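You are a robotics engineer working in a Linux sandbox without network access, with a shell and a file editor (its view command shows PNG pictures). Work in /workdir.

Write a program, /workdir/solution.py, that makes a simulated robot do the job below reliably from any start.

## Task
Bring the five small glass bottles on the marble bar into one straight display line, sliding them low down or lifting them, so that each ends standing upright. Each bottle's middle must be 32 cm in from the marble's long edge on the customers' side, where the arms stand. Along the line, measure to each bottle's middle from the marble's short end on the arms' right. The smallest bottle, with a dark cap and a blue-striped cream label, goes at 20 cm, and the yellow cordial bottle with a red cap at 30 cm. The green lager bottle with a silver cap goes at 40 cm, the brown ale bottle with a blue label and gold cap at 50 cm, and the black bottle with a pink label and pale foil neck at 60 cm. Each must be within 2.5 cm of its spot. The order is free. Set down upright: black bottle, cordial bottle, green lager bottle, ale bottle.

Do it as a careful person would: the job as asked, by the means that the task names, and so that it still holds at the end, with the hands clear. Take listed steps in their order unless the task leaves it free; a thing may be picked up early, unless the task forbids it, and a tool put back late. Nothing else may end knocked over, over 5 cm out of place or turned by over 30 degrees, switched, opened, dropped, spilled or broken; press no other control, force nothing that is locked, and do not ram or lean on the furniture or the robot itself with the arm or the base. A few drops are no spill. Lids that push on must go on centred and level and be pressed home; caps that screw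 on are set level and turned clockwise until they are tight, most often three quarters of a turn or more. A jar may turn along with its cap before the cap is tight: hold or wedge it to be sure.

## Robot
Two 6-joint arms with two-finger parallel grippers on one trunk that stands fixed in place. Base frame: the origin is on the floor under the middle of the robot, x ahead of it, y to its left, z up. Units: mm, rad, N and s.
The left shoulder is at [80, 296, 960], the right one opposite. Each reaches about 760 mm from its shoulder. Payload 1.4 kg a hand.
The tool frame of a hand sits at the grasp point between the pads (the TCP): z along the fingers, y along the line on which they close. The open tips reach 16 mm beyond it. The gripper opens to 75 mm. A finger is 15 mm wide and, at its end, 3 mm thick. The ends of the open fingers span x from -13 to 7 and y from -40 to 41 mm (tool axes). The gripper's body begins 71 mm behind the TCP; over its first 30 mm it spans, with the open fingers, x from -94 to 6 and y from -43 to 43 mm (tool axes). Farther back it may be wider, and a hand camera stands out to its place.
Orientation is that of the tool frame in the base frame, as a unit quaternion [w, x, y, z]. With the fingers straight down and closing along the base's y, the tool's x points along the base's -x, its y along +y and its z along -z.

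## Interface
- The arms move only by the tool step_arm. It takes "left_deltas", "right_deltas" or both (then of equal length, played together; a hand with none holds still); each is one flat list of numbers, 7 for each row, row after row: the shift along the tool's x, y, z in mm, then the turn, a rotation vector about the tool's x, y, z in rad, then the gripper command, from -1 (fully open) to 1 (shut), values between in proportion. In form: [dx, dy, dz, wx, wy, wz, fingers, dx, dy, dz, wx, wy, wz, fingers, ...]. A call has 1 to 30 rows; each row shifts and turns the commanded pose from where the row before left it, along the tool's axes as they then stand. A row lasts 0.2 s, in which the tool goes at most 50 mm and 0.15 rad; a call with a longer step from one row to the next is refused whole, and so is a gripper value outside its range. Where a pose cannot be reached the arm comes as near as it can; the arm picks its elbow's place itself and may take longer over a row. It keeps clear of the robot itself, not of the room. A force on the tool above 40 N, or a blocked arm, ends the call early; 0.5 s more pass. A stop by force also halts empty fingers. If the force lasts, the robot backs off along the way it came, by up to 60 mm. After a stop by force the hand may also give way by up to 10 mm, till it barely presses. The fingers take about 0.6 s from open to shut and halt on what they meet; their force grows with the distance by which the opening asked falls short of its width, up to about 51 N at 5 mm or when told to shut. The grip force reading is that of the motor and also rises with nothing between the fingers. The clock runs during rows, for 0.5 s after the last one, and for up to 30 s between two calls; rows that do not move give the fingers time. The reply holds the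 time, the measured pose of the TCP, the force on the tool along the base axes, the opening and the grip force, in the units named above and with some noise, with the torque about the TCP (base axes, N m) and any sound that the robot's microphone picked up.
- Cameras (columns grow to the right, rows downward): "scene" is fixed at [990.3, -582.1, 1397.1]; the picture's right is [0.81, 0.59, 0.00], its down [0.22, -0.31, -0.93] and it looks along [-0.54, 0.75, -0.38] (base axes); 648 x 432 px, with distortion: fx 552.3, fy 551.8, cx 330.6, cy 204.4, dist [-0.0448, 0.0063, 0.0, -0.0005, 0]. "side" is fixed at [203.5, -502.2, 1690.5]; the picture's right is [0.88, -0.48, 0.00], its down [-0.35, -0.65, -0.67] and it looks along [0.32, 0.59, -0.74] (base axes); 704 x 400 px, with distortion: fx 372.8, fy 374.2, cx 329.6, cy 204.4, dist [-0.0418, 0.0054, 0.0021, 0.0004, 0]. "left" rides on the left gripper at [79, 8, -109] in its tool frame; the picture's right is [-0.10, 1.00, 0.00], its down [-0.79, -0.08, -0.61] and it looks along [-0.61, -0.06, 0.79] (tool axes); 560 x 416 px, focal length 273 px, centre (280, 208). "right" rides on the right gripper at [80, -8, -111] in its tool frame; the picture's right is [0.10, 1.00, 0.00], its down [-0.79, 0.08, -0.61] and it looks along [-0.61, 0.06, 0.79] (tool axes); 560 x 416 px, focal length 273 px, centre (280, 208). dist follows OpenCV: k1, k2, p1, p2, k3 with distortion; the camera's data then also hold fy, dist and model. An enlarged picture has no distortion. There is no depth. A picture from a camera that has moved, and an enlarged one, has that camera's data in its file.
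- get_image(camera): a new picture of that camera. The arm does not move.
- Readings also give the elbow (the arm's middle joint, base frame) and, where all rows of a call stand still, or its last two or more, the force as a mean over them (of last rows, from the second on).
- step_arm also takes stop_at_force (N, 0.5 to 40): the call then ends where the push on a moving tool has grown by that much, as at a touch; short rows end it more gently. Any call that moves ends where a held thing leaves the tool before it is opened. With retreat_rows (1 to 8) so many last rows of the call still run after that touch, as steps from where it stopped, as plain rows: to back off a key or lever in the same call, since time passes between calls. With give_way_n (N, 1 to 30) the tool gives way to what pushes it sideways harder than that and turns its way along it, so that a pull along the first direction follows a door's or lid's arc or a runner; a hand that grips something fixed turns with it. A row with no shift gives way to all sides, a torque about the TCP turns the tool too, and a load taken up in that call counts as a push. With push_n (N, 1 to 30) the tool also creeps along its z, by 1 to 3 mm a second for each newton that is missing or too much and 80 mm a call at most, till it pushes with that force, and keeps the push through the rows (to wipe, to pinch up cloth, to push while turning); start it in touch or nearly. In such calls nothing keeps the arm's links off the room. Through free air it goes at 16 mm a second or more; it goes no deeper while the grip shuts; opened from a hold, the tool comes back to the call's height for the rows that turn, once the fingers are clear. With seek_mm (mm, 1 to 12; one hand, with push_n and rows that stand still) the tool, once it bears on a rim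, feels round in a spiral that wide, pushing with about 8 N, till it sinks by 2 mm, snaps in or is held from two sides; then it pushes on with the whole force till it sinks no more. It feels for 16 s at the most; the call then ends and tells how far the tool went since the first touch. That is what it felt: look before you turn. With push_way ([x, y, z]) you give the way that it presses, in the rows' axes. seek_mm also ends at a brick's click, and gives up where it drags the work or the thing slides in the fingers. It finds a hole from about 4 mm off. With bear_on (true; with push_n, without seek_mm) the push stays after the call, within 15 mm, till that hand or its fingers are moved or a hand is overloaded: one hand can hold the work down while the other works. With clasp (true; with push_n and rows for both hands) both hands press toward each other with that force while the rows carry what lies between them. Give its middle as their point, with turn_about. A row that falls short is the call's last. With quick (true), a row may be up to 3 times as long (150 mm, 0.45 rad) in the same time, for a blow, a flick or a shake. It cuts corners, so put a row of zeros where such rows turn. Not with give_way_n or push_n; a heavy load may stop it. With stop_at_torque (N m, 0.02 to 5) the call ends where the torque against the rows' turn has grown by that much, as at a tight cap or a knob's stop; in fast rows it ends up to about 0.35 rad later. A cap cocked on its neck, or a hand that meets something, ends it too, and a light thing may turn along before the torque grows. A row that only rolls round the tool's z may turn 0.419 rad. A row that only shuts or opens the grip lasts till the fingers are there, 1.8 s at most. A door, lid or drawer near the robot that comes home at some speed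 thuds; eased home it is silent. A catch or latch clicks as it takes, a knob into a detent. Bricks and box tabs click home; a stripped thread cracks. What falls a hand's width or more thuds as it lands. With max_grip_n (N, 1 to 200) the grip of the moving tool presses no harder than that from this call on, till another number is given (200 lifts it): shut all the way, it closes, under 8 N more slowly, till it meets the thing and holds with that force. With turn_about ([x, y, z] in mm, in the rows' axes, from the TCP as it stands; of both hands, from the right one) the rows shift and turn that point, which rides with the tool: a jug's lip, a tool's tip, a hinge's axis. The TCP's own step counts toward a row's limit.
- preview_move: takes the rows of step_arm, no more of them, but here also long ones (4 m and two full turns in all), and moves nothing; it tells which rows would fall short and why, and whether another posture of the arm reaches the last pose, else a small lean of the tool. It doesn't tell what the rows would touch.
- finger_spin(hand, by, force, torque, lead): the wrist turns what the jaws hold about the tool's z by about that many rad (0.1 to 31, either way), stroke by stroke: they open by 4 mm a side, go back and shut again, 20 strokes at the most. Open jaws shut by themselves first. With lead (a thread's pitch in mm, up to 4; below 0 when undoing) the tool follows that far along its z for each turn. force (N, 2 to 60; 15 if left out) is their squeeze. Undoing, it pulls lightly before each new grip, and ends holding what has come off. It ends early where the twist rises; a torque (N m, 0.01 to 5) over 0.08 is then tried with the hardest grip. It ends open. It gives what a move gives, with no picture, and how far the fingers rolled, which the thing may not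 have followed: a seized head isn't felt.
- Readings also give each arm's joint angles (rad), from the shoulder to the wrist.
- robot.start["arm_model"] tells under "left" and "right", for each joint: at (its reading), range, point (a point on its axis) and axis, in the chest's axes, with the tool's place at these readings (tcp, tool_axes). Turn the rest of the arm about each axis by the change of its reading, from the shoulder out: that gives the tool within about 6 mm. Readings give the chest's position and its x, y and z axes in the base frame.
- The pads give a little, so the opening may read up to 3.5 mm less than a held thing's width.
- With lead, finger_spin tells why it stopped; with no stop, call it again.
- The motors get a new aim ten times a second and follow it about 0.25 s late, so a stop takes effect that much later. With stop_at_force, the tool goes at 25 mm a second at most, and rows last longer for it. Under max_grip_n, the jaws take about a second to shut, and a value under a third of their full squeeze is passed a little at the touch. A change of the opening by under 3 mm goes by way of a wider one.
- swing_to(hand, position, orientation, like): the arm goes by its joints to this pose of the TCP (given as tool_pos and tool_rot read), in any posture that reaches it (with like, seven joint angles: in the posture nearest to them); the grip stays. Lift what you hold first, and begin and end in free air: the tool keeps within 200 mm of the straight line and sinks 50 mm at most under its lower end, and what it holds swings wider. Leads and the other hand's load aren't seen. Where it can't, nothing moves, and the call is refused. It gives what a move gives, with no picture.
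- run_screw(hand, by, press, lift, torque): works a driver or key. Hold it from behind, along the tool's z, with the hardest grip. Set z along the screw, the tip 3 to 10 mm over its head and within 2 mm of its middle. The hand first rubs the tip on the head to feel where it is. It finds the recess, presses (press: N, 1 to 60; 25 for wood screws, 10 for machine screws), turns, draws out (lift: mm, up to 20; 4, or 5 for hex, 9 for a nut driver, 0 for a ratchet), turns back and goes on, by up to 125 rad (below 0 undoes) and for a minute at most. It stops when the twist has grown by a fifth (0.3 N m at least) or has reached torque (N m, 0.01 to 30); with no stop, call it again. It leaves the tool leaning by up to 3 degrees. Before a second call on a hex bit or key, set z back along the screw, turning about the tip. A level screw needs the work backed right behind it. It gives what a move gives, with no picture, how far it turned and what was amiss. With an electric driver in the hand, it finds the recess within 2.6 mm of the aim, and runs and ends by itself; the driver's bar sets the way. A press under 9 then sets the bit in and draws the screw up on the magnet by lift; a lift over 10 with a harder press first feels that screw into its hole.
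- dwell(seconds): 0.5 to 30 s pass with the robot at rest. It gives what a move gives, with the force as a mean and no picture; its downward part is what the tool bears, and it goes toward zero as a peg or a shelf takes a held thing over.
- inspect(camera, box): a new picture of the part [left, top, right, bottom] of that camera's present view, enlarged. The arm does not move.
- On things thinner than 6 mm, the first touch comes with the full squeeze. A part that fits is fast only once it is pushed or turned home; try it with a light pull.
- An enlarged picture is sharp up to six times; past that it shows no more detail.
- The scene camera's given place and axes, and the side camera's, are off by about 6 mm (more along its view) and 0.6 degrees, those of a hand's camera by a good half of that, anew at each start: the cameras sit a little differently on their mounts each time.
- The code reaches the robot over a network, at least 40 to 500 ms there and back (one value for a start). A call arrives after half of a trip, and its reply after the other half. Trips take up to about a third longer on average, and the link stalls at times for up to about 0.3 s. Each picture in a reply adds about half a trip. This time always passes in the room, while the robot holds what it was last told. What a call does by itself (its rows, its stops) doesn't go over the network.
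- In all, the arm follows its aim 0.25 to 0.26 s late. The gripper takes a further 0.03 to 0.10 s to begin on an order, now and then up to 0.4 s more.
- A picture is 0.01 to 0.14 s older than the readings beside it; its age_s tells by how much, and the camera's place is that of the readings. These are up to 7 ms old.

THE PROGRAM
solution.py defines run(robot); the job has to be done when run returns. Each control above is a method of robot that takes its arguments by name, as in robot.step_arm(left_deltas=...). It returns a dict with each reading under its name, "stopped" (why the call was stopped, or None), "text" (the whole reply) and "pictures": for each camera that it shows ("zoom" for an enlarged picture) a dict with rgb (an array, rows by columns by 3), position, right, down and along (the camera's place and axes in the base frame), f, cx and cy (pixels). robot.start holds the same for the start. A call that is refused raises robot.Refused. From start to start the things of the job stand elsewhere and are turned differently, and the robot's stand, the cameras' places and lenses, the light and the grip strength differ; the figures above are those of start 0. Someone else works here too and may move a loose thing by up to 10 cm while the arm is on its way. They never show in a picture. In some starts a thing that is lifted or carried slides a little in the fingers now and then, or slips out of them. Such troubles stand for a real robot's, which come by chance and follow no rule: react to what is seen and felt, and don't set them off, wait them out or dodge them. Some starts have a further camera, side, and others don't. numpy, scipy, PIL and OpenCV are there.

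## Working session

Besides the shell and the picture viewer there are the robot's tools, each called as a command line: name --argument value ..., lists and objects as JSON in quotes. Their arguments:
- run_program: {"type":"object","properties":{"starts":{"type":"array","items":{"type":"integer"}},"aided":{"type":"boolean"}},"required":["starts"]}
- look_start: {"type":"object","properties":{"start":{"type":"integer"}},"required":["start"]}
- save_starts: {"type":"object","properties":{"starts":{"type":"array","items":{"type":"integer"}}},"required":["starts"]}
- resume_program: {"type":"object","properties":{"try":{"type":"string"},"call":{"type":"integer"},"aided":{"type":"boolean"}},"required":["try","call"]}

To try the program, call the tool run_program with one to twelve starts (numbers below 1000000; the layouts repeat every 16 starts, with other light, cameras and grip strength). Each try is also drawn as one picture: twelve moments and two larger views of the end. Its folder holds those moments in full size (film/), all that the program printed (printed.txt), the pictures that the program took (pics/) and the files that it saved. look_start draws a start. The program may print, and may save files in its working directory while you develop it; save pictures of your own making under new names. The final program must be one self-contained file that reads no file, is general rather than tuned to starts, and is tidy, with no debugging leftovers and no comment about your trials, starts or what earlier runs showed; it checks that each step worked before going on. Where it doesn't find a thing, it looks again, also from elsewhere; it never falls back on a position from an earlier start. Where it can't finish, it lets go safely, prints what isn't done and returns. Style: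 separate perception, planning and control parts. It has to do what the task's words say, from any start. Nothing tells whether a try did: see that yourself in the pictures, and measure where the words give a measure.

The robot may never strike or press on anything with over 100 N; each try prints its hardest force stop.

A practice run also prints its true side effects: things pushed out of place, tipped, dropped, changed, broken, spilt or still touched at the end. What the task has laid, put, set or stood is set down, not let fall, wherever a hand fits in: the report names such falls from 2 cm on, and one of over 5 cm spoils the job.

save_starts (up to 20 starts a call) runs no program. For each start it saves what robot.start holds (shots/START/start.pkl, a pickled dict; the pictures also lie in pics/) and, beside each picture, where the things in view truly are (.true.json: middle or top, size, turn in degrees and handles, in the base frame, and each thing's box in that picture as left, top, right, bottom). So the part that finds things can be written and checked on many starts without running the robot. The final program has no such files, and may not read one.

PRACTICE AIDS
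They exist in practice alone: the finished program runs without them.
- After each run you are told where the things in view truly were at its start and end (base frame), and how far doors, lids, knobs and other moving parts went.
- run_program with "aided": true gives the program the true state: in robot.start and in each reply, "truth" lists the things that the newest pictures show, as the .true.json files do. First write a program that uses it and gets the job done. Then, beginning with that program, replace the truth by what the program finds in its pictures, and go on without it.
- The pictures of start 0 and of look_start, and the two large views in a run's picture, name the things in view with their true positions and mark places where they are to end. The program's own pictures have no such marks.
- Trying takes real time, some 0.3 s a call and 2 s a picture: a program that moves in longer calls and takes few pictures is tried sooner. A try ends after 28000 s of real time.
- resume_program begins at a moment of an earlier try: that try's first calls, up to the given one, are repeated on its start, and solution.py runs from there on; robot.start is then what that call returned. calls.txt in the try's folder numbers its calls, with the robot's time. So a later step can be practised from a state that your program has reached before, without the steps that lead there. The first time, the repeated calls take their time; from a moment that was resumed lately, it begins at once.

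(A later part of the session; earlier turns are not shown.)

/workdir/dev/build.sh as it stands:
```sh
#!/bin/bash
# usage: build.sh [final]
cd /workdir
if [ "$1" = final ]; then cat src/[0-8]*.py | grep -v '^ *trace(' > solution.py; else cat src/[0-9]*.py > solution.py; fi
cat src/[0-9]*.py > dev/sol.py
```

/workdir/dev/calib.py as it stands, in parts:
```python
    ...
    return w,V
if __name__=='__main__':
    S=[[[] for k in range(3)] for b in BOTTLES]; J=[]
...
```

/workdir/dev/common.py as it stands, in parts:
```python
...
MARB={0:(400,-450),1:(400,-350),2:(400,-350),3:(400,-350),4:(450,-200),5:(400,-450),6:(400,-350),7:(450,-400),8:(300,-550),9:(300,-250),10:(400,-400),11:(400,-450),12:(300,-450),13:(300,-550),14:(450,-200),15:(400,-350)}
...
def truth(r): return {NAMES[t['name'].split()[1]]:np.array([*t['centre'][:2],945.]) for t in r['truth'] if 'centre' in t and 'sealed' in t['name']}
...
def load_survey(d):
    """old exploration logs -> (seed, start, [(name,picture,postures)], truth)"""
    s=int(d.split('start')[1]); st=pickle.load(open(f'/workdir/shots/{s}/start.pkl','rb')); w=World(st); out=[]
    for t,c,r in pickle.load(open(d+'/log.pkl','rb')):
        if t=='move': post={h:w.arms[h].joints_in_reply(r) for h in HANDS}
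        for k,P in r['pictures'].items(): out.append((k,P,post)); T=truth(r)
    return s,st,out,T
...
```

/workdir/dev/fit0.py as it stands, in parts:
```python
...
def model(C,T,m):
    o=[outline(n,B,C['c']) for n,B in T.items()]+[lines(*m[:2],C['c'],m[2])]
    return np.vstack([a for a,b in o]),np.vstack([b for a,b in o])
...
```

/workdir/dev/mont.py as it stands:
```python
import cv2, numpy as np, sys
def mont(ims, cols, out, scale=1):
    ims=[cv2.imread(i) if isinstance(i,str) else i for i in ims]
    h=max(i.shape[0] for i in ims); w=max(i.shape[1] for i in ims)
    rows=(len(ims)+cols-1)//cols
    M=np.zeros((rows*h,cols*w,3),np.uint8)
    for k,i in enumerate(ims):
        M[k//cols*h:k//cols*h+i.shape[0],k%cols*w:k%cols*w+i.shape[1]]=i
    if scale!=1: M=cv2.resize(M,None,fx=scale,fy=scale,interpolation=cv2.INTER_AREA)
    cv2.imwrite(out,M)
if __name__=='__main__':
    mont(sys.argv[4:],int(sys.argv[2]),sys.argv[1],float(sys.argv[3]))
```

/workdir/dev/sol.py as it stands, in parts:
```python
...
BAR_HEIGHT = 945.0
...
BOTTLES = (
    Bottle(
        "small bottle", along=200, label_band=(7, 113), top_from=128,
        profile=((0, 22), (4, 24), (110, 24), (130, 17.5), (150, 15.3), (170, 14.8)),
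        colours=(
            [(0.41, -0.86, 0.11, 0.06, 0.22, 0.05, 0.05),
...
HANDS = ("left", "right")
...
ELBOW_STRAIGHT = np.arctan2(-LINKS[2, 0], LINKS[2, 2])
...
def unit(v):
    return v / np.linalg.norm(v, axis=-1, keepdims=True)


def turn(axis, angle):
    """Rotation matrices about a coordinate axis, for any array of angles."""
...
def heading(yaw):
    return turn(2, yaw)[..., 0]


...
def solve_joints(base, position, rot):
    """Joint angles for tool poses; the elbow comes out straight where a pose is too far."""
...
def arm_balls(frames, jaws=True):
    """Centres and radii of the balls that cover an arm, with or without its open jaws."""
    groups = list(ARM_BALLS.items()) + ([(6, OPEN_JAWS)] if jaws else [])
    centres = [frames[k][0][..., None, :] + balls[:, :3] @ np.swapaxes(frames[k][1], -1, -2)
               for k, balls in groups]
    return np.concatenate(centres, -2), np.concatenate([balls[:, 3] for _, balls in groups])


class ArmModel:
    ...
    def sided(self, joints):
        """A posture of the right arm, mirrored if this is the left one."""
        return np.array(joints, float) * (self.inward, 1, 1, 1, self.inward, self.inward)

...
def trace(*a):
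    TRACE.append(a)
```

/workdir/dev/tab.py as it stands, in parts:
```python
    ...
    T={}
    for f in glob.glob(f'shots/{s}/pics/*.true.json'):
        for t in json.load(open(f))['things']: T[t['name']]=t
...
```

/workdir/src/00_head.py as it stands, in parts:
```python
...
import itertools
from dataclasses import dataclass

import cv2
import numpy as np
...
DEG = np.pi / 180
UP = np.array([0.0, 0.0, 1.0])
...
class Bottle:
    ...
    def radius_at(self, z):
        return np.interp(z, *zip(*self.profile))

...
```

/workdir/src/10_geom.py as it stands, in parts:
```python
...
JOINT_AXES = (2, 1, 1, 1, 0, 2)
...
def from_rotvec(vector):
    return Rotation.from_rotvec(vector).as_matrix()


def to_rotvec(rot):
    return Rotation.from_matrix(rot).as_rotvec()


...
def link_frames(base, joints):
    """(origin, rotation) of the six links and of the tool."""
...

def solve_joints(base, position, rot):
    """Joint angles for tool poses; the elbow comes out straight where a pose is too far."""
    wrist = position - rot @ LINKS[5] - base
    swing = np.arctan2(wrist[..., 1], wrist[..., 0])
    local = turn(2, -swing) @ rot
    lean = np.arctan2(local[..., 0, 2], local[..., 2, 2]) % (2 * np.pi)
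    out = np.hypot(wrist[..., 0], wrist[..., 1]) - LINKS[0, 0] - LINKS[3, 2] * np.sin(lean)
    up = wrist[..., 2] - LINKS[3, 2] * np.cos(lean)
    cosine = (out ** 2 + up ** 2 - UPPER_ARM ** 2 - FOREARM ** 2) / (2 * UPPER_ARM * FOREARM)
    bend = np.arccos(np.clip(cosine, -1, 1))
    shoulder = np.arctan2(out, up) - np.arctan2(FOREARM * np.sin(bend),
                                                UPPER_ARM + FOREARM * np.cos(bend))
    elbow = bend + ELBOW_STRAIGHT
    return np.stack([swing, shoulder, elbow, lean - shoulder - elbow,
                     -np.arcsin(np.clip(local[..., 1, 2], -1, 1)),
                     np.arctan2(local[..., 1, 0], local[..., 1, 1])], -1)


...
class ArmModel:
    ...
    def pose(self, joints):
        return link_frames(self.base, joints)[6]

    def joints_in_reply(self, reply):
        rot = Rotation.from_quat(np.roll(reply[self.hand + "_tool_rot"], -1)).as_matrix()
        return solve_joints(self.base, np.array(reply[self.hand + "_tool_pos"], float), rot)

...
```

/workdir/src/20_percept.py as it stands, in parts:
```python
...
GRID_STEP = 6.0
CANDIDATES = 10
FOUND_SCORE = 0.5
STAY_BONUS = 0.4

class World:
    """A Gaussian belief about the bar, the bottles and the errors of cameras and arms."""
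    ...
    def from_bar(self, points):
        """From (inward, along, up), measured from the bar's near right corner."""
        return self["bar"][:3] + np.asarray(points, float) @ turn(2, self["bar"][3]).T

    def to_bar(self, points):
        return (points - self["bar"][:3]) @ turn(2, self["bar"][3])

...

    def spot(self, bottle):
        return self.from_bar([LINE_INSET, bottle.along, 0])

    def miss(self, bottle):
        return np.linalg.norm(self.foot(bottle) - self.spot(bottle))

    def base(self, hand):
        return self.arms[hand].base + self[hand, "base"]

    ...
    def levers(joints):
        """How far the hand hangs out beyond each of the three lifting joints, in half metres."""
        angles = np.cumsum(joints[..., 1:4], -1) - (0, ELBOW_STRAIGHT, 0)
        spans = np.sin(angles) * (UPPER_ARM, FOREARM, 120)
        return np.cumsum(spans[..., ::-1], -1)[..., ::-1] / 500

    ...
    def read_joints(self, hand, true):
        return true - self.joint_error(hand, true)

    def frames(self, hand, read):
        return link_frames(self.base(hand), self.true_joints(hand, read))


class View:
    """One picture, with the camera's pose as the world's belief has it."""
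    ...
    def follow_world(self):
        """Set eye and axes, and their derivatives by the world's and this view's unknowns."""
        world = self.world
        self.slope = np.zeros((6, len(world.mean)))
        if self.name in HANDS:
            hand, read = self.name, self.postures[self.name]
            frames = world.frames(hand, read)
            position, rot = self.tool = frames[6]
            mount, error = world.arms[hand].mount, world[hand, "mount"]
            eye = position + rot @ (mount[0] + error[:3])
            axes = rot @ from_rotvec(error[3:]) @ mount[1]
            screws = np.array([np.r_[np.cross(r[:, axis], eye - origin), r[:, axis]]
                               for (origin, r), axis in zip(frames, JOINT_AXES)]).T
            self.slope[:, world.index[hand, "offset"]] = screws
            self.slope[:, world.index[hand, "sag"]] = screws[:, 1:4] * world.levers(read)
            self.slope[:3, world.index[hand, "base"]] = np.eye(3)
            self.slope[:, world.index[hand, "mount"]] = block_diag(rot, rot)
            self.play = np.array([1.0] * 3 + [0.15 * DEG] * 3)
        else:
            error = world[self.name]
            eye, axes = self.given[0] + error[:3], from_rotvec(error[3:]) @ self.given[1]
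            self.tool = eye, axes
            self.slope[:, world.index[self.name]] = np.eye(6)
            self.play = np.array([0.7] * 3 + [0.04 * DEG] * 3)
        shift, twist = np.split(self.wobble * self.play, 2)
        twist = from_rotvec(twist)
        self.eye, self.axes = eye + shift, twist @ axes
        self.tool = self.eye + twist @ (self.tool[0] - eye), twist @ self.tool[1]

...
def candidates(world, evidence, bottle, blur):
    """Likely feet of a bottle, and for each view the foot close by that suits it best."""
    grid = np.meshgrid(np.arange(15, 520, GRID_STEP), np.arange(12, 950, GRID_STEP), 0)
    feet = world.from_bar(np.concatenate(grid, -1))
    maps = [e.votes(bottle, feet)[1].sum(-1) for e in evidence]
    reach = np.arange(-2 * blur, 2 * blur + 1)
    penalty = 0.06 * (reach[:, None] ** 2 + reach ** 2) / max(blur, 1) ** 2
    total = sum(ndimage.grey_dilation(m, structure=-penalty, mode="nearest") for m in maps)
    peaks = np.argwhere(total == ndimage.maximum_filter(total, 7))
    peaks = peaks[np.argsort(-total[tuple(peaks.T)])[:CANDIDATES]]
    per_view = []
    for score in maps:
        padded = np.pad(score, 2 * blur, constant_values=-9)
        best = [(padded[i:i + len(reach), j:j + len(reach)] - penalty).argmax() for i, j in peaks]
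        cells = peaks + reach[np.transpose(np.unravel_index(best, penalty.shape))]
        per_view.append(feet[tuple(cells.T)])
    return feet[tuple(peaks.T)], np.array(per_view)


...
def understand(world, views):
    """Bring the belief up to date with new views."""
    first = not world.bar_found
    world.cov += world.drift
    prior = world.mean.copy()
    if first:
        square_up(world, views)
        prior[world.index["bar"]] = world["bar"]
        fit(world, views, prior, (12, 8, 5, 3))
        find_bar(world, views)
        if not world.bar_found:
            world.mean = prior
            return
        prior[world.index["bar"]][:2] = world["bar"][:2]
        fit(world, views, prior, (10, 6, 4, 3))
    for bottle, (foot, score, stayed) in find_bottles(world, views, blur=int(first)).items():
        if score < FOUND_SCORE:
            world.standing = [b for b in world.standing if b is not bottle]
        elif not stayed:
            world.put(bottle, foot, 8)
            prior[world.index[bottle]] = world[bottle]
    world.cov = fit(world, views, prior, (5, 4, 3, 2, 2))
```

```bash
cd /workdir && cat > src/30_plan.py <<'E'
# ======================================================================================
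# Planning
# ======================================================================================


@dataclass(frozen=True)
class Stance:
    """How a hand holds a bottle: its slope, and how high and how far past the axis it grips."""
    pitch: float
    height: float
    depth: float
    cost: float


# The camera hangs under the hand, so a flatter hand, which reaches farther, must grip higher.
STANCES = (Stance(10 * DEG, 99, 3, 0), Stance(5 * DEG, 105, -2, 3), Stance(0, 112, -6, 7))
GRIP_YAWS = np.arange(-110, 111, 4) * DEG
SHORTFALLS = np.arange(0.0, 23)
LOOKOUT = (0.35, -0.5, 1.41, 1.5, 0, 0)
STAND_OFF = 75.0
CARRY_LIFT = 12.0
LEAST_BEND = 0.15
LEAST_ROOM = 7.0
EASY_ROOM = 40.0


@dataclass
class Move:
    """One bottle's trip; the route holds rows of its x, its y and the hand's yaw."""
    bottle: Bottle
    hand: str
    stance: Stance
    route: np.ndarray
    cost: float


def other_hand(hand):
    return HANDS[1 - HANDS.index(hand)]


def lookout(world, hand):
    """Joint readings that hold a hand back from the bar with its camera on the work."""
    arm, posture = world.arms[hand], np.array(LOOKOUT)
    if world.bar_found:
        places = [world.spot(b) for b in BOTTLES] + [world.foot(b) for b in world.standing]
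        x, y, _ = (np.array(places) - arm.base).T
        bearings = arm.inward * np.arctan2(y, x)
        posture[0] = np.clip((bearings.min() + bearings.max()) / 2, -0.4, 0.5)
    return arm.sided(posture)


def crowding(room, easy=EASY_ROOM):
    return (np.maximum(easy - room, 0) / 10) ** 2 + 5 * np.maximum(2 * LEAST_ROOM - room, 0)


class Workspace:
    """The room that one arm has among the bar, its fellow arm and bottles at given feet."""

    def __init__(self, world, hand, feet):
        self.world, self.hand, self.feet = world, hand, feet
        idle = other_hand(hand)
        position, rot = world.frames(idle, lookout(world, idle))[6]
        self.idle_hand = position + rot @ (-20, 0, -85), 125

    def without(self, bottle):
        return Workspace(self.world, self.hand,
                         {b: foot for b, foot in self.feet.items() if b is not bottle})

    def grip(self, stance, places, back=0.0, lift=0.0):
        """Joint readings that put the hand round a bottle at rows of (x, y, yaw)."""
        world, yaw = self.world, places[..., 2]
        position = places * (1, 1, 0) + heading(yaw) * np.expand_dims(stance.depth - back, -1)
        position = position + UP * np.expand_dims(world.top + stance.height + lift, -1)
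        rot = turn(2, yaw) @ turn(1, np.pi / 2 + stance.pitch)
        return world.read_joints(self.hand, solve_joints(world.base(self.hand), position, rot))

    def strain(self, joints):
        """By how much postures overstep the joints' ranges."""
        arm = self.world.arms[self.hand]
        low = arm.low + 0.03
        low[2] = ELBOW_STRAIGHT + LEAST_BEND
        return np.maximum(np.maximum(low - joints, joints - arm.high + 0.03), 0).sum(-1)

    def room(self, joints):
        """Least distance from the arm to anything; below zero for postures it cannot take."""
        centres, radii = arm_balls(self.world.frames(self.hand, joints))
        off_slab = np.maximum(self.world.to_bar(centres) * (-1, -1, 1), 0)
        # The slab's top is known well and does not move, so a gap above it counts for more.
        gaps = [3 * (np.linalg.norm(off_slab, axis=-1) - radii) + 18,
                np.linalg.norm(centres - self.idle_hand[0], axis=-1) - self.idle_hand[1] - radii]
        for bottle, foot in self.feet.items():
            x, y, z = np.moveaxis(centres - foot, -1, 0)
            beside = np.maximum(np.sqrt(x * x + y * y) - bottle.radius_at(z - 0.3 * radii), 0)
            gaps.append(np.sqrt(beside ** 2 + np.maximum(z - bottle.height, 0) ** 2) - radii)
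        strain = self.strain(joints)
        return np.where(strain > 0, -100 * strain, np.min(gaps, (0, -1)))

    def carrying_room(self, bottle, stance, places):
        """The same with a bottle in the hand, which has to stay over the slab."""
        feet = places * (1, 1, 0) + self.world.top * UP
        gaps = [self.room(self.grip(stance, places, lift=CARRY_LIFT / 2)),
                2 * self.world.to_bar(feet)[..., :2].min(-1) - 20]
        gaps += [np.linalg.norm(feet - foot, axis=-1) - bottle.radius - other.radius
                 for other, foot in self.feet.items()]
        return np.min(gaps, 0)

    def best_grip(self, stance, foot, shortfalls=(0.0,)):
        """Cost and (x, y, yaw) of the easiest way in and out at a foot, or a little short of it."""
        homeward = unit((self.world.base(self.hand) - foot) * (1, 1, 0))
        places = (foot * (1, 1, 0) + np.multiply.outer(shortfalls, homeward)[:, None]
                  + np.multiply.outer(GRIP_YAWS, UP))
        reached = self.strain(self.grip(stance, places, lift=CARRY_LIFT / 2)) == 0
        short, yaws = reached.argmax(0), np.flatnonzero(reached.any(0))
        if not len(yaws):
            return np.inf, None
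        places, short = places[short[yaws], yaws], np.take(shortfalls, short[yaws])
        joints = self.grip(stance, places, back=np.linspace(0, STAND_OFF, 5)[:, None])
        room = self.room(joints).min(0)
        cost = crowding(room) + 2 * joints[0, :, 4] ** 2 + short / 2 + (short / 4) ** 2
        cost[room < LEAST_ROOM] = np.inf
        return cost.min(), places[cost.argmin()]


def find_path(start, end, spread, room_at, easy, guesses=()):
    """Cost and points of a short, smooth curve with room around it, found by random search."""
    def curves(handles, count):
        t = np.linspace(0, 1, count)[:, None]
        bends = 3 * t * (1 - t) * ((1 - t) * handles[:, None, 0] + t * handles[:, None, 1])
        return start + t * (end - start) + bends

    def costs(paths):
        room = room_at(paths)
        length = np.linalg.norm(np.diff(paths, axis=1) / spread, axis=2).sum(1)
        crowd = crowding(room, easy)
        return 0.5 * length + crowd.mean(1) + 0.5 * crowd.max(1), room.min(1)

    rng = np.random.default_rng(0)
    handles = np.array([np.zeros((2, len(start))), *guesses])
    ends = room_at(np.array([start, end])).min()
    if costs(curves(handles[:1], 30))[1][0] < min(ends, easy) - 2:
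        for width in (1.5, 1, 0.6, 0.35, 0.2, 0.1):
            parents = handles[rng.integers(len(handles), size=50)]
            handles = np.vstack([handles, rng.normal(parents, width * np.array(spread))])
            handles = handles[np.argsort(costs(curves(handles, 30))[0])[:5]]
    paths = curves(handles[:1], 121)
    cost, room = costs(paths)
    return (cost[0] if room[0] >= min(LEAST_ROOM, ends - 1) else np.inf), paths[0]


def plan_transit(space, start, end):
    """Joint readings that take an empty hand from one posture to another, or None."""
    raised = [[(0, -a, 0, 0, 0, 0), (0, -b, 0, 0, 0, 0)] for a in (0, 0.7) for b in (0, 0.7)]
    cost, path = find_path(start, end, (0.2, 0.25, 0.3, 0.4, 0.4, 0.2), space.room, 70, raised)
    return path if np.isfinite(cost) else None


def plan_move(world, feet, bottle, target, routed=True):
    """The cheapest way to take a bottle to a target, or None; unrouted, only its ends count."""
    options, best = [], None
    for hand, stance in itertools.product(HANDS, STANCES):
        space = Workspace(world, hand, feet).without(bottle)
        put_cost, put = space.best_grip(stance, target, SHORTFALLS)
        if np.isfinite(put_cost):
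            take_cost, take = space.best_grip(stance, feet[bottle])
            if np.isfinite(take_cost):
                cost = stance.cost + take_cost + put_cost
                options.append((Move(bottle, hand, stance, np.array([take, put]), cost), space))
    for move, space in sorted(options, key=lambda option: option[0].cost):
        if best and best.cost < move.cost + 6:
            break
        if routed:
            room_at = partial(space.carrying_room, bottle, move.stance)
            cost, move.route = find_path(*move.route, (90, 90, 0.5), room_at, EASY_ROOM)
            move.cost += cost
        if move.cost < (best.cost if best else np.inf):
            best = move
    return best


def plan_order(world, feet, todo, routed=True):
    """Moves straight to the spots, for as many bottles as can be had, in a cheap order."""
    ticket, seen, longest = itertools.count(), set(), []
    queue = [(0, next(ticket), [])]
    while queue and len(longest) < len(todo):
        moves = heapq.heappop(queue)[2]
        done = frozenset(move.bottle for move in moves)
        if done in seen:
            continue
        seen.add(done)
        longest = max(longest, moves, key=len)
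        now = feet | {m.bottle: np.array([*m.route[-1, :2], world.top]) for m in moves}
        for bottle in todo:
            if bottle not in done and done | {bottle} not in seen:
                move = plan_move(world, now, bottle, world.spot(bottle), routed)
                if move:
                    cost = sum(m.cost - 8 for m in moves + [move])
                    heapq.heappush(queue, (cost, next(ticket), moves + [move]))
    return longest


def plan_parking(world, feet, todo, to_beat):
    """A move out of the way after which more bottles can reach their spots, or None."""
    places = world.from_bar([(inward, along, 0) for inward in (70, 150, 230)
                             for along in range(80, 800, 80)])
    best = None
    for bottle in sorted(feet, key=lambda b: b not in todo):
        others = np.array([foot for b, foot in feet.items() if b is not bottle])
        free = np.linalg.norm(places[:, None] - others, axis=2).min(1, initial=200)
        detour = sum(np.linalg.norm(places - p, axis=1) for p in (feet[bottle], world.spot(bottle)))
        for place in places[np.argsort(0.3 * detour - free)[:12]]:
            if not plan_move(world, feet, bottle, place, routed=False):
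                continue
            left = [b for b in feet if b in todo or b is bottle]
            stuck = len(left) - len(plan_order(world, feet | {bottle: place}, left, routed=False))
            move = stuck < to_beat and plan_move(world, feet, bottle, place)
            if move:
                best, to_beat = move, stuck
                if not stuck:
                    return best
    return best


def plan_next(world, todo):
    """The move to make now, or None if no bottle can be brought any nearer."""
    feet = world.feet()
    moves = plan_order(world, feet, todo)
    trace("order", moves)
    if len(moves) < len(todo):
        return plan_parking(world, feet, todo, len(todo) - len(moves)) or next(iter(moves), None)
    return moves[0]


E
python3 - <<'E'
p='src/20_percept.py'; s=open(p).read()
s=s.replace("""    def spot(self, bottle):""","""    def feet(self):
        return {bottle: self.foot(bottle) for bottle in self.standing}

    def spot(self, bottle):""")
open(p,'w').write(s)
p='src/00_head.py'; s=open(p).read(); s=s.replace('from dataclasses import dataclass\n','from dataclasses import dataclass\nfrom functools import partial\n'); open(p,'w').write(s)
E
dev/build.sh; python3 --version; ls shots/3 shots/3/pics; cat > dev/t3.py <<'E'
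from common import *
def layout(s):
    st=pickle.load(open(f'shots/{s}/start.pkl','rb')); w=World(st); w['bar'][:2]=MARB[s%16]; w.bar_found=True
    for f in glob.glob(f'shots/{s}/pics/*.true.json')+glob.glob(f'shots/{s+16}/pics/*.true.json'):
        j=json.load(open(f)); j=j if isinstance(j,list) else j['things']
        for b,p in truth({'truth':j}).items(): w.put(b,p,1)
    return w
def show(w,moves):
    feet=w.feet(); out=[]
    for m in moves:
        sp=Workspace(w,m.hand,feet).without(m.bottle); r=[sp.room(sp.grip(m.stance,m.route[k],back=np.linspace(0,STAND_OFF,5))).min() for k in(0,-1)]
        feet[m.bottle]=np.array([*m.route[-1,:2],w.top])
        out.append('%s %s%d y%d>%d r%d/%d/%d s%d'%(m.bottle.name[:3],m.hand[0],STANCES.index(m.stance),m.route[0,2]/DEG,m.route[-1,2]/DEG,r[0],sp.carrying_room(m.bottle,m.stance,m.route).min(),r[1],np.linalg.norm(feet[m.bottle]-w.spot(m.bottle))+.1))
    return ' | '.join(out)
if __name__=='__main__':
  for s in range(16):
    w=layout(s); t=time.time(); mv=plan_order(w,w.feet(),w.standing); print(s,len(w.standing),len(mv),'%.1fs'%(time.time()-t),show(w,mv),flush=True)
E
python3 dev/t3.py
```

```text
Python 3.13.15
shots/3:
pics
start.pkl

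shots/3/pics:
000_left.json
000_left.png
000_left.true.json
000_right.json
000_right.png
000_right.true.json
000_scene.json
000_scene.png
000_scene.true.json
000_side.json
000_side.png
000_side.true.json
0 5 5 2.9s sma r0 y42>6 r36/36/57 s0 | ale l0 y-10>-42 r122/39/41 s0 | bla l0 y-2>-10 r57/27/27 s0 | cor r0 y62>-5 r35/29/34 s0 | lag r0 y34>2 r57/23/23 s0
1 5 5 1.8s sma r0 y14>14 r49/64/57 s0 | bla l0 y-34>-6 r35/35/57 s0 | cor r0 y34>-6 r121/34/34 s0 | lag r2 y74>10 r17/17/20 s0 | ale l0 y-22>1 r95/21/21 s0
2 5 5 0.9s bla l0 y-6>-6 r43/43/57 s0 | lag l0 y-66>-42 r36/37/39 s0 | ale l0 y-26>1 r188/21/21 s0 | cor r0 y-29>10 r22/22/27 s0 | sma r0 y10>10 r57/29/29 s0
3 5 5 1.2s sma r0 y14>18 r43/46/41 s0 | ale l0 y-10>-14 r55/39/44 s0 | bla l0 y2>-10 r57/27/27 s0 | cor r0 y22>1 r30/28/27 s0 | lag l0 y-29>2 r57/23/23 s0
4 5 5 1.4s bla l0 y-10>10 r94/75/57 s0 | ale l0 y-26>5 r65/27/27 s0 | cor l1 y-14>-26 r35/35/39 s0 | lag l0 y-26>1 r57/23/23 s0 | sma r2 y18>22 r49/18/30 s12
5 5 5 0.2s sma r0 y22>6 r50/50/57 s0 | cor r0 y38>-6 r40/34/34 s0 | ale l0 y-6>-22 r38/63/39 s0 | bla l0 y-2>-10 r57/27/27 s0 | lag r0 y34>2 r59/22/23 s0
6 5 5 0.7s bla l0 y-14>-6 r57/75/57 s0 | ale l0 y-42>6 r40/27/27 s0 | lag l0 y-38>6 r77/28/27 s0 | cor l2 y-70>-10 r30/18/18 s0 | sma r0 y6>10 r57/29/29 s0
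7 5 5 0.9s sma r0 y14>10 r57/75/57 s0 | cor r1 y29>1 r41/31/30 s0 | lag l2 y-22>-22 r80/37/30 s12 | ale l1 y34>-14 r37/24/24 s0 | bla l0 y-2>-10 r100/27/27 s0
8 5 5 2.1s sma r0 y14>-6 r103/43/56 s0 | cor r0 y14>-6 r57/34/34 s0 | lag l0 y-29>-46 r43/33/33 s0 | ale r0 y38>-6 r40/28/27 s0 | bla l0 y-22>-54 r58/35/35 s0
9 5 5 1.0s lag r0 y29>42 r41/40/42 s0 | cor r0 y-2>50 r36/33/33 s0 | sma r0 y10>50 r57/35/35 s0 | ale l0 y-10>-46 r35/31/31 s0 | bla l0 y-14>-10 r57/27/27 s0
10 5 5 0.7s sma r0 y50>10 r36/37/57 s0 | cor r0 y26>-5 r57/34/34 s0 | lag r1 y34>2 r41/26/26 s0 | bla l0 y6>-14 r57/43/39 s0 | ale l0 y-22>1 r189/21/21 s0
11 5 5 1.2s bla l0 y-10>-18 r57/42/38 s0 | lag r0 y34>10 r58/22/21 s0 | ale l0 y-26>1 r57/21/21 s0 | sma r0 y70>14 r24/25/37 s0 | cor r0 y14>1 r92/25/25 s0
12 5 5 1.1s bla l0 y-66>-14 r33/33/40 s0 | lag r0 y-2>-2 r24/25/39 s0 | ale l0 y-34>2 r57/21/21 s0 | sma r0 y34>22 r23/21/39 s0 | cor r0 y18>1 r57/25/25 s0
13 5 5 0.3s cor r0 y10>-10 r47/54/40 s0 | sma r0 y-6>10 r57/29/29 s0 | lag r0 y54>-10 r26/26/29 s0 | ale l0 y-29>-50 r43/33/33 s0 | bla l0 y-14>-54 r57/35/35 s0
14 5 5 1.5s cor l2 y10>10 r49/41/26 s0 | lag l1 y10>-38 r39/33/30 s0 | ale l0 y22>-10 r121/27/27 s0 | bla l0 y22>-10 r57/27/27 s0 | sma r2 y42>22 r29/37/30 s12
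15 5 5 0.4s lag l0 y-18>-22 r44/64/57 s0 | sma r0 y18>14 r52/53/57 s0 | ale l0 y26>-9 r36/27/27 s0 | bla l0 y10>-10 r57/27/27 s0 | cor r0 y38>2 r110/24/25 s0
```

```bash
cd /workdir && df -h . | tail -1; du -sh runs; ls runs/006_start32 runs/006_start32/pics | head -30; head -5 runs/006_start32/calls.txt | cut -c1-200
cat > src/40_control.py <<'E'
# ======================================================================================
# Control
# ======================================================================================

OPEN, SHUT = -1.0, 1.0
# How far each joint stays behind its aim through friction.
FRICTION_LAG = np.array([0.003, 0.005, 0.005, 0.004, 0.0035, 0.005])
SHOULDER_LAG = 0.007
# Speeds in mm a row.
FREE_SPEED, CARRY_SPEED, NEAR_SPEED, TOUCH_SPEED = 32.0, 14.0, 10.0, 3.0
LOOK_EVERY = 170.0
MOVED = 9.0
CLOSE_ENOUGH = 14.0
MOST_ROUNDS = 24


class Interrupted(Exception):
    """A step did not go as planned."""


class Arm:
    """Drives one arm so that its readings, not just its aims, follow a path of postures."""

    def __init__(self, robot, model):
        self.robot, self.model, self.hand = robot, model, model.hand
        self.reply = robot.start
        self.fingers = OPEN
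        self.start_afresh()

    def start_afresh(self):
        self.goal = self.joints
        self.aim = self.model.pose(self.goal)
        self.drag, self.trim = np.zeros(6), np.zeros(6)

    @property
    def joints(self):
        return self.model.joints_in_reply(self.reply)

    @property
    def width(self):
        return self.reply[self.hand + "_width"]

    def send(self, poses):
        """Command tool poses, one to a row, or to several where the step is too long."""
        rows = []
        for position, rot in poses:
            shift, twist = position - self.aim[0], to_rotvec(self.aim[1].T @ rot)
            parts = 1 + int(max(np.linalg.norm(shift) / 48, np.linalg.norm(twist) / 0.14))
            for k in range(parts):
                axes = self.aim[1] @ from_rotvec(twist * k / parts)
                rows.append([*shift @ axes / parts, *twist / parts, self.fingers])
            self.aim = position, rot
        for first in range(0, len(rows), 30):
            deltas = np.ravel(rows[first:first + 30]).tolist()
            self.reply = self.robot.step_arm(**{self.hand + "_deltas": deltas})
            trace("move", self)
            if self.reply["stopped"] or "out of reach" in self.reply["text"]:
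                self.start_afresh()
                raise Interrupted(f"the {self.hand} arm was stopped on its way")

    def aim_for(self, goal):
        """The pose to command so that the readings come to a posture."""
        self.drag = np.clip(self.drag + (goal - self.goal) / 0.0015, -1, 1)
        self.goal = goal
        joints = goal + self.trim + self.drag * FRICTION_LAG
        joints[1] += self.drag[1] * SHOULDER_LAG * abs(World.levers(goal)[0])
        joints[2] = max(joints[2], ELBOW_STRAIGHT)
        return self.model.pose(np.clip(joints, self.model.low, self.model.high))

    def travel(self, path):
        """The way covered at each posture of a path, with turns counted in."""
        position, rot = self.model.pose(path)
        twist = np.linalg.norm(to_rotvec(np.swapaxes(rot[:-1], 1, 2) @ rot[1:]), axis=1)
        steps = np.maximum(np.linalg.norm(np.diff(position, axis=0), axis=1), 300 * twist)
        return np.r_[0, np.cumsum(steps + 1e-6)]

    def follow(self, path, speed):
        """Go from the present goal through the postures, easing in and out."""
        path = np.vstack([self.goal, path])
        way = self.travel(path)
        count = int(way[-1] / speed) + (3 if way[-1] > speed else 1)
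        pace = np.minimum(np.minimum(np.arange(count) + 1, np.arange(count, 0, -1)), 3)
        marks = way[-1] * np.cumsum(pace) / pace.sum()
        goals = np.transpose([np.interp(marks, way, angles) for angles in path.T])
        self.send([self.aim_for(goal) for goal in goals])

    def go(self, posture, speed):
        self.follow(np.linspace(self.goal, posture, 20)[1:], speed)

    def settle(self, within=1.5):
        """Shift the aim until the readings are at the goal."""
        for _ in range(6):
            frames = link_frames(self.model.base, self.joints)
            (position, rot), wanted = frames[6], self.model.pose(self.goal)
            scale = np.repeat([1, 120], 3)
            error = np.r_[wanted[0] - position, to_rotvec(wanted[1] @ rot.T)] * scale
            slope = joint_screws(frames, position) * scale[:, None]
            step = np.linalg.solve(slope.T @ slope + 25 ** 2 * np.eye(6), slope.T @ error)
            if np.abs(slope @ step).max() < within:
                return
            self.trim += 0.8 * step
            self.drag = np.clip(self.drag + step / 0.003, -1, 1)
            self.send([self.aim_for(self.goal)] * 2)

    def relax(self):
        """Take the extra aim off gently."""
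        poses = []
        for self.trim in np.linspace(self.trim, 0 * self.trim, 6)[1:]:
            poses.append(self.aim_for(self.goal))
        self.send(poses)

    def set_fingers(self, command):
        self.fingers = command
        self.send([self.aim] * 4)


class Job:
    """Looks, plans and moves until every bottle is seen standing on its spot."""

    def __init__(self, robot):
        self.robot, self.world = robot, World(robot.start)
        self.arms = {hand: Arm(robot, self.world.arms[hand]) for hand in HANDS}
        self.holding = None

    def views(self, cameras):
        postures = {hand: arm.joints for hand, arm in self.arms.items()}
        return [View(self.world, name, self.robot.get_image(camera=name)["pictures"][name], postures)
                for name in cameras]

    def look(self):
        """Update the belief from all cameras that have a free view."""
        hands = [hand for hand, arm in self.arms.items() if arm.fingers == OPEN]
        understand(self.world, self.views(self.world.fixed_cameras + hands))
        trace("look", self)

    def check(self, feet):
        """Look, and break off unless the bottles still stand where the plan has them."""
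        self.look()
        now = self.world.feet()
        for bottle, foot in feet.items():
            if bottle not in now or np.linalg.norm(now[bottle] - foot) > MOVED:
                raise Interrupted(f"the {bottle.name} is no longer where it was")

    def raise_arms(self):
        """Bring both hands up from beside the bar, first drawing them back from its edge."""
        for arm in self.arms.values():
            position, rot = arm.aim
            rise = max(BAR_HEIGHT + 55 - position[2], 0)
            if rise:
                steps = np.linspace((-30, 0, min(rise, 10)), (-30, 0, rise), 6)
                arm.follow(solve_joints(arm.model.base, position + steps, rot), FREE_SPEED)
            arm.go((arm.goal[0], *LOOKOUT[1:]), FREE_SPEED)

    def survey(self, postures):
        """Look the bar over with each hand from several postures."""
        views = self.views(self.world.fixed_cameras)
        for hand, arm in self.arms.items():
            for posture in postures:
                arm.go(arm.model.sided(posture), FREE_SPEED)
                views += self.views([hand])
        understand(self.world, views)
        trace("look", self)
        for hand, arm in self.arms.items():
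            arm.go(lookout(self.world, hand), FREE_SPEED)

    def legs(self, arm, path):
        """A path cut into stretches short enough to go without looking."""
        way = arm.travel(path)
        marks = np.linspace(0, way[-1], 2 + int(way[-1] / LOOK_EVERY))[1:-1]
        return np.split(path, np.searchsorted(way, marks))

    def transit(self, hand, posture, watchful):
        arm, feet = self.arms[hand], self.world.feet()
        path = plan_transit(Workspace(self.world, hand, feet), arm.goal, posture)
        if path is None:
            raise Interrupted(f"the {hand} arm has no clear way")
        arm.trim[:] = 0
        *legs, last = self.legs(arm, path) if watchful else [path]
        for leg in legs:
            arm.follow(leg, FREE_SPEED)
            self.check(feet)
        arm.follow(last, FREE_SPEED)

    def withdraw(self, hand):
        posture = lookout(self.world, hand)
        if np.abs(self.arms[hand].goal - posture).max() > 0.05:
            self.transit(hand, posture, watchful=False)

    def take(self, move):
        """Bring the open hand round the bottle in stages, looking before each, and shut it."""
        arm, feet = self.arms[move.hand], self.world.feet()
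        space = Workspace(self.world, move.hand, feet)

        def posture(back):
            return space.grip(move.stance, np.r_[self.world[move.bottle], move.route[0, 2]], back)

        self.transit(move.hand, posture(STAND_OFF), watchful=True)
        for far, near in ((STAND_OFF, 38), (38, 0)):
            self.check(feet)
            arm.follow(posture(np.linspace(far, near, 8)), NEAR_SPEED)
            arm.settle()
        arm.set_fingers(SHUT)
        self.holding = move
        self.world.standing.remove(move.bottle)
        self.check_grip(move)

    def check_grip(self, move):
        if not -9 < self.arms[move.hand].width - 2 * move.bottle.radius < 5:
            raise Interrupted(f"the {move.bottle.name} is not in the {move.hand} hand")

    def carry(self, move):
        arm, feet = self.arms[move.hand], self.world.feet()
        space = Workspace(self.world, move.hand, feet)
        path = space.grip(move.stance, move.route, lift=CARRY_LIFT)
        arm.go(path[0], TOUCH_SPEED)
        for leg in self.legs(arm, path):
            arm.settle(3)
            self.check_grip(move)
            self.views([move.hand, "scene"])
            arm.follow(leg, CARRY_SPEED)
        arm.settle()
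        self.views([move.hand, "scene"])
        self.check_grip(move)

    def set_down(self, move):
        arm = self.arms[move.hand]
        space = Workspace(self.world, move.hand, {})
        place = move.route[-1]
        arm.go(space.grip(move.stance, place), TOUCH_SPEED)
        arm.relax()
        arm.set_fingers(OPEN)
        self.holding = None
        self.world.put(move.bottle, place, 5)
        arm.follow(space.grip(move.stance, place, np.linspace(0, STAND_OFF, 12)), NEAR_SPEED)

    def todo(self):
        return [b for b in self.world.standing if self.world.miss(b) > CLOSE_ENOUGH + 6]

    def run(self):
        self.raise_arms()
        self.survey([(-0.3, -0.45, 1.36, 1.5, -0.5, -0.4), LOOKOUT])
        for _ in range(8):
            move = self.todo() and plan_next(self.world, self.todo())
            if not move:
                break
            try:
                self.withdraw(other_hand(move.hand))
                self.take(move)
                self.carry(move)
                self.set_down(move)
                self.withdraw(move.hand)
            except Interrupted as why:
                print(why)
                if self.holding:
                    self.views([*HANDS, "scene"])
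                    return
            self.look()


def run(robot):
    Job(robot).run()
E
cat > src/90_debug.py <<'E'


TRACE = []
LOG = []
LIVE = []
def trace(*a):
    if not LIVE:
        TRACE.append(a); del TRACE[:-50]; return
    if a[0] == 'move':
        m = a[1]; LOG.append(('arm', m.hand, m.goal.copy(), m.aim, m.trim.copy(), m.drag.copy(), m.fingers, m.joints, getattr(m, 'load', 0)))
    elif a[0] == 'look':
        w = a[1].world; LOG.append(('look', w.mean.copy(), w.cov.astype(np.float32), [BOTTLES.index(b) for b in w.standing], {h: x.joints for h, x in a[1].arms.items()}))
    elif a[0] == 'found':
        LOG.append(('found', [float(s[a[2]]) for s in a[4]], [int(i) for i in a[2]]))
    elif a[0] == 'order':
        LOG.append(('order', [(BOTTLES.index(m.bottle), m.hand, STANCES.index(m.stance), m.route, m.cost) for m in a[1]]))
    else:
        LOG.append(a)
class Spy:
    def __init__(s, r): s.r = r; s.start = r.start; s.Refused = r.Refused; s.n = 0; s.note('start', {}, r.start)
    def note(s, name, kw, r):
        import sys
        f = sys._getframe(2); st = []
        while f and f.f_code.co_name != 'run': st.append(f.f_code.co_name); f = f.f_back
        LOG.append(('call', s.n, name, kw, {**r, 'pictures': {k: {a: b for a, b in p.items() if a != 'rgb'} for k, p in r['pictures'].items()}}, st[::-1])); s.n += 1
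    def __getattr__(s, name):
        def call(**kw):
            r = getattr(s.r, name)(**kw); s.note(name, kw, r); return r
        return call
_run = run
_print = print
def print(*a, **k):
    LOG.append(('print', ' '.join(map(str, a)))); _print(*a, **k)
def run(robot):
    import pickle
    LIVE.append(1)
    try: _run(Spy(robot))
    finally: pickle.dump(LOG, open('log.pkl', 'wb'))
E
python3 - <<'E'
p='src/20_percept.py'; s=open(p).read()
s=s.replace("""            screws = np.array([np.r_[np.cross(r[:, axis], eye - origin), r[:, axis]]
                               for (origin, r), axis in zip(frames, JOINT_AXES)]).T
""","""            screws = joint_screws(frames, eye)
""")
s=s.replace("FOUND_SCORE = 0.5\nSTAY_BONUS = 0.4","FOUND_SCORE = 1.5\nSTAY_BONUS = 1.2\nSTAY_SCORE = 0.4\nFARTHEST_MOVE = 130.0")
s=s.replace("""    grid = np.meshgrid(np.arange(15, 520, GRID_STEP), np.arange(12, 950, GRID_STEP), 0)
    feet""","""    low, high = np.array([12, 12]), np.array([520, 950])
    if bottle in world.standing:
        last = np.clip(world.to_bar(world.foot(bottle))[:2], low, high)
        low, high = np.maximum(last - FARTHEST_MOVE, low), last + FARTHEST_MOVE
    grid = np.meshgrid(*[np.arange(a, b, GRID_STEP) for a, b in zip(low, high)], 0)
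    feet""")
s=s.replace("        if score < FOUND_SCORE:","        if score < (STAY_SCORE if stayed else FOUND_SCORE):")
open(p,'w').write(s)
p='src/10_geom.py'; s=open(p).read()
s=s.replace('''def solve_joints(''','''def joint_screws(frames, point):
    """How a point on the hand shifts and turns with each joint, one joint to a column."""
    return np.transpose([np.r_[np.cross(rot[:, axis], point - origin), rot[:, axis]]
                         for (origin, rot), axis in zip(frames, JOINT_AXES)])


def solve_joints(''')
open(p,'w').write(s)
E
dev/build.sh; python3 -c "
import sys; sys.path.insert(0,'dev')
from common import *
for q in [(-0.3, -0.45, 1.36, 1.5, -0.5, -0.4), LOOKOUT,[-.3,-.2,1.15,1.45,-.6,-.55]]: print(link_frames(np.array([60,-300,960.]),q)[6][0])"
```

```text
/dev/vda        252G  2.1G   80G   3% /
512M	runs
runs/006_start32:
calls.txt
film
film.png
log.pkl
pics
printed.txt
solution.py

runs/006_start32/pics:
000_left.json
000_left.png
000_right.json
000_right.png
000_scene.json
000_scene.png
000_side.json
000_side.png
011_left.json
011_left.png
014_left.json
014_left.png
016_left.json
016_left.png
019_left.json
019_left.png
023_left.json
023_left.png
026_left.json
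026_left.png
1 1.1 s step_arm
2 2.8 s step_arm
3 6.0 s step_arm
4 7.7 s step_arm
5 9.0 s step_arm
[ 254.94 -292.58 1198.61]
[ 227.05 -239.02 1181.22]
[ 326.46 -304.   1219.37]
```

run_program --starts '[0,4,9,13]' --aided true

```text
start 0: the program ran to its end; ended at 110 s after 105 calls; force stops 0; side effects: bottle stout is still touched; picture: runs/010_start0/film.png
truly, at the start (base frame, mm): sealed dash bottle middle [647.0, -110.0, 1030.0], turned -129.0 degrees; marble bar serving end top [750.0, 450.0, 945.0], turned -90.0 degrees; sealed cordial bottle middle [514.0, -51.0, 1053.0], turned 83.0 degrees; sealed beer bottle middle [529.0, 35.0, 1059.0], turned -111.0 degrees; sealed ale bottle middle [482.0, 230.0, 1059.0], turned 119.0 degrees; sealed sparkling wine bottle middle [708.0, 269.0, 1070.0], turned -21.0 degrees
truly, at the end (base frame, mm): sealed dash bottle middle [718.0, -248.0, 1030.0], turned -169.0 degrees; marble bar serving end top [750.0, 450.0, 945.0], turned -90.0 degrees; sealed cordial bottle middle [514.0, -51.0, 1053.0], turned 83.0 degrees; sealed beer bottle middle [529.0, 35.0, 1059.0], turned -111.0 degrees; sealed ale bottle middle [721.0, 48.0, 1060.0], turned 89.0 degrees; sealed sparkling wine bottle middle [708.0, 269.0, 1070.0], turned -21.0 degrees
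the left arm was stopped on its way

start 4: the program ran to its end; ended at 55 s after 51 calls; force stops 0; side effects: bottle fizz is still touched; picture: runs/010_start4/film.png
truly, at the start (base frame, mm): sealed dash bottle middle [640.0, -181.0, 1030.0], turned -90.0 degrees; marble bar serving end top [800.0, 700.0, 945.0], turned -90.0 degrees; sealed cordial bottle middle [597.0, -58.0, 1053.0], turned -167.0 degrees; sealed beer bottle middle [683.0, -4.0, 1059.0], turned -168.0 degrees; sealed ale bottle middle [540.0, 59.0, 1059.0], turned 9.0 degrees; sealed sparkling wine bottle middle [531.0, 226.0, 1070.0], turned -114.0 degrees
truly, at the end (base frame, mm): sealed dash bottle middle [640.0, -181.0, 1030.0], turned -90.0 degrees; marble bar serving end top [800.0, 700.0, 945.0], turned -90.0 degrees; sealed cordial bottle middle [597.0, -58.0, 1053.0], turned -167.0 degrees; sealed beer bottle middle [683.0, -4.0, 1059.0], turned -168.0 degrees; sealed ale bottle middle [540.0, 59.0, 1059.0], turned 9.0 degrees; sealed sparkling wine bottle middle [649.0, 311.0, 1070.0], turned -104.0 degrees
the left arm was stopped on its way

start 9: the program ran to its end; ended at 66 s after 53 calls; force stops 0; side effects: bottle lager is still touched; picture: runs/010_start9/film.png
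truly, at the start (base frame, mm): sealed dash bottle middle [490.0, -221.0, 1030.0], turned -90.0 degrees; marble bar serving end top [650.0, 650.0, 945.0], turned -90.0 degrees; sealed cordial bottle middle [545.0, -95.0, 1053.0], turned -70.0 degrees; sealed beer bottle middle [491.0, 18.0, 1059.0], turned 31.0 degrees; sealed ale bottle middle [381.0, 175.0, 1059.0], turned 72.0 degrees; sealed sparkling wine bottle middle [473.0, 208.0, 1070.0], turned -91.0 degrees
truly, at the end (base frame, mm): sealed dash bottle middle [490.0, -221.0, 1030.0], turned -90.0 degrees; marble bar serving end top [650.0, 650.0, 945.0], turned -90.0 degrees; sealed cordial bottle middle [545.0, -95.0, 1053.0], turned -70.0 degrees; sealed beer bottle middle [616.0, 153.0, 1060.0], turned 42.0 degrees; sealed ale bottle middle [381.0, 175.0, 1059.0], turned 72.0 degrees; sealed sparkling wine bottle middle [473.0, 208.0, 1070.0], turned -91.0 degrees
the right arm was stopped on its way

start 13: the program ran to its end; ended at 193 s after 196 calls; force stops 0; side effects: bottle stout is still touched; picture: runs/010_start13/film.png
truly, at the start (base frame, mm): sealed dash bottle middle [441.0, -350.0, 1030.0], turned -150.0 degrees; marble bar serving end top [650.0, 350.0, 945.0], turned -90.0 degrees; sealed cordial bottle middle [542.0, -191.0, 1053.0], turned -121.0 degrees; sealed beer bottle middle [592.0, -74.0, 1059.0], turned -20.0 degrees; sealed ale bottle middle [585.0, 19.0, 1059.0], turned 118.0 degrees; sealed sparkling wine bottle middle [629.0, 152.0, 1070.0], turned -18.0 degrees
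truly, at the end (base frame, mm): sealed dash bottle middle [619.0, -351.0, 1030.0], turned -133.0 degrees; marble bar serving end top [650.0, 350.0, 945.0], turned -90.0 degrees; sealed cordial bottle middle [618.0, -247.0, 1053.0], turned -141.0 degrees; sealed beer bottle middle [620.0, -150.0, 1059.0], turned -84.0 degrees; sealed ale bottle middle [617.0, -48.0, 1060.0], turned 94.0 degrees; sealed sparkling wine bottle middle [629.0, 152.0, 1070.0], turned -18.0 degrees
the left arm was stopped on its way
```

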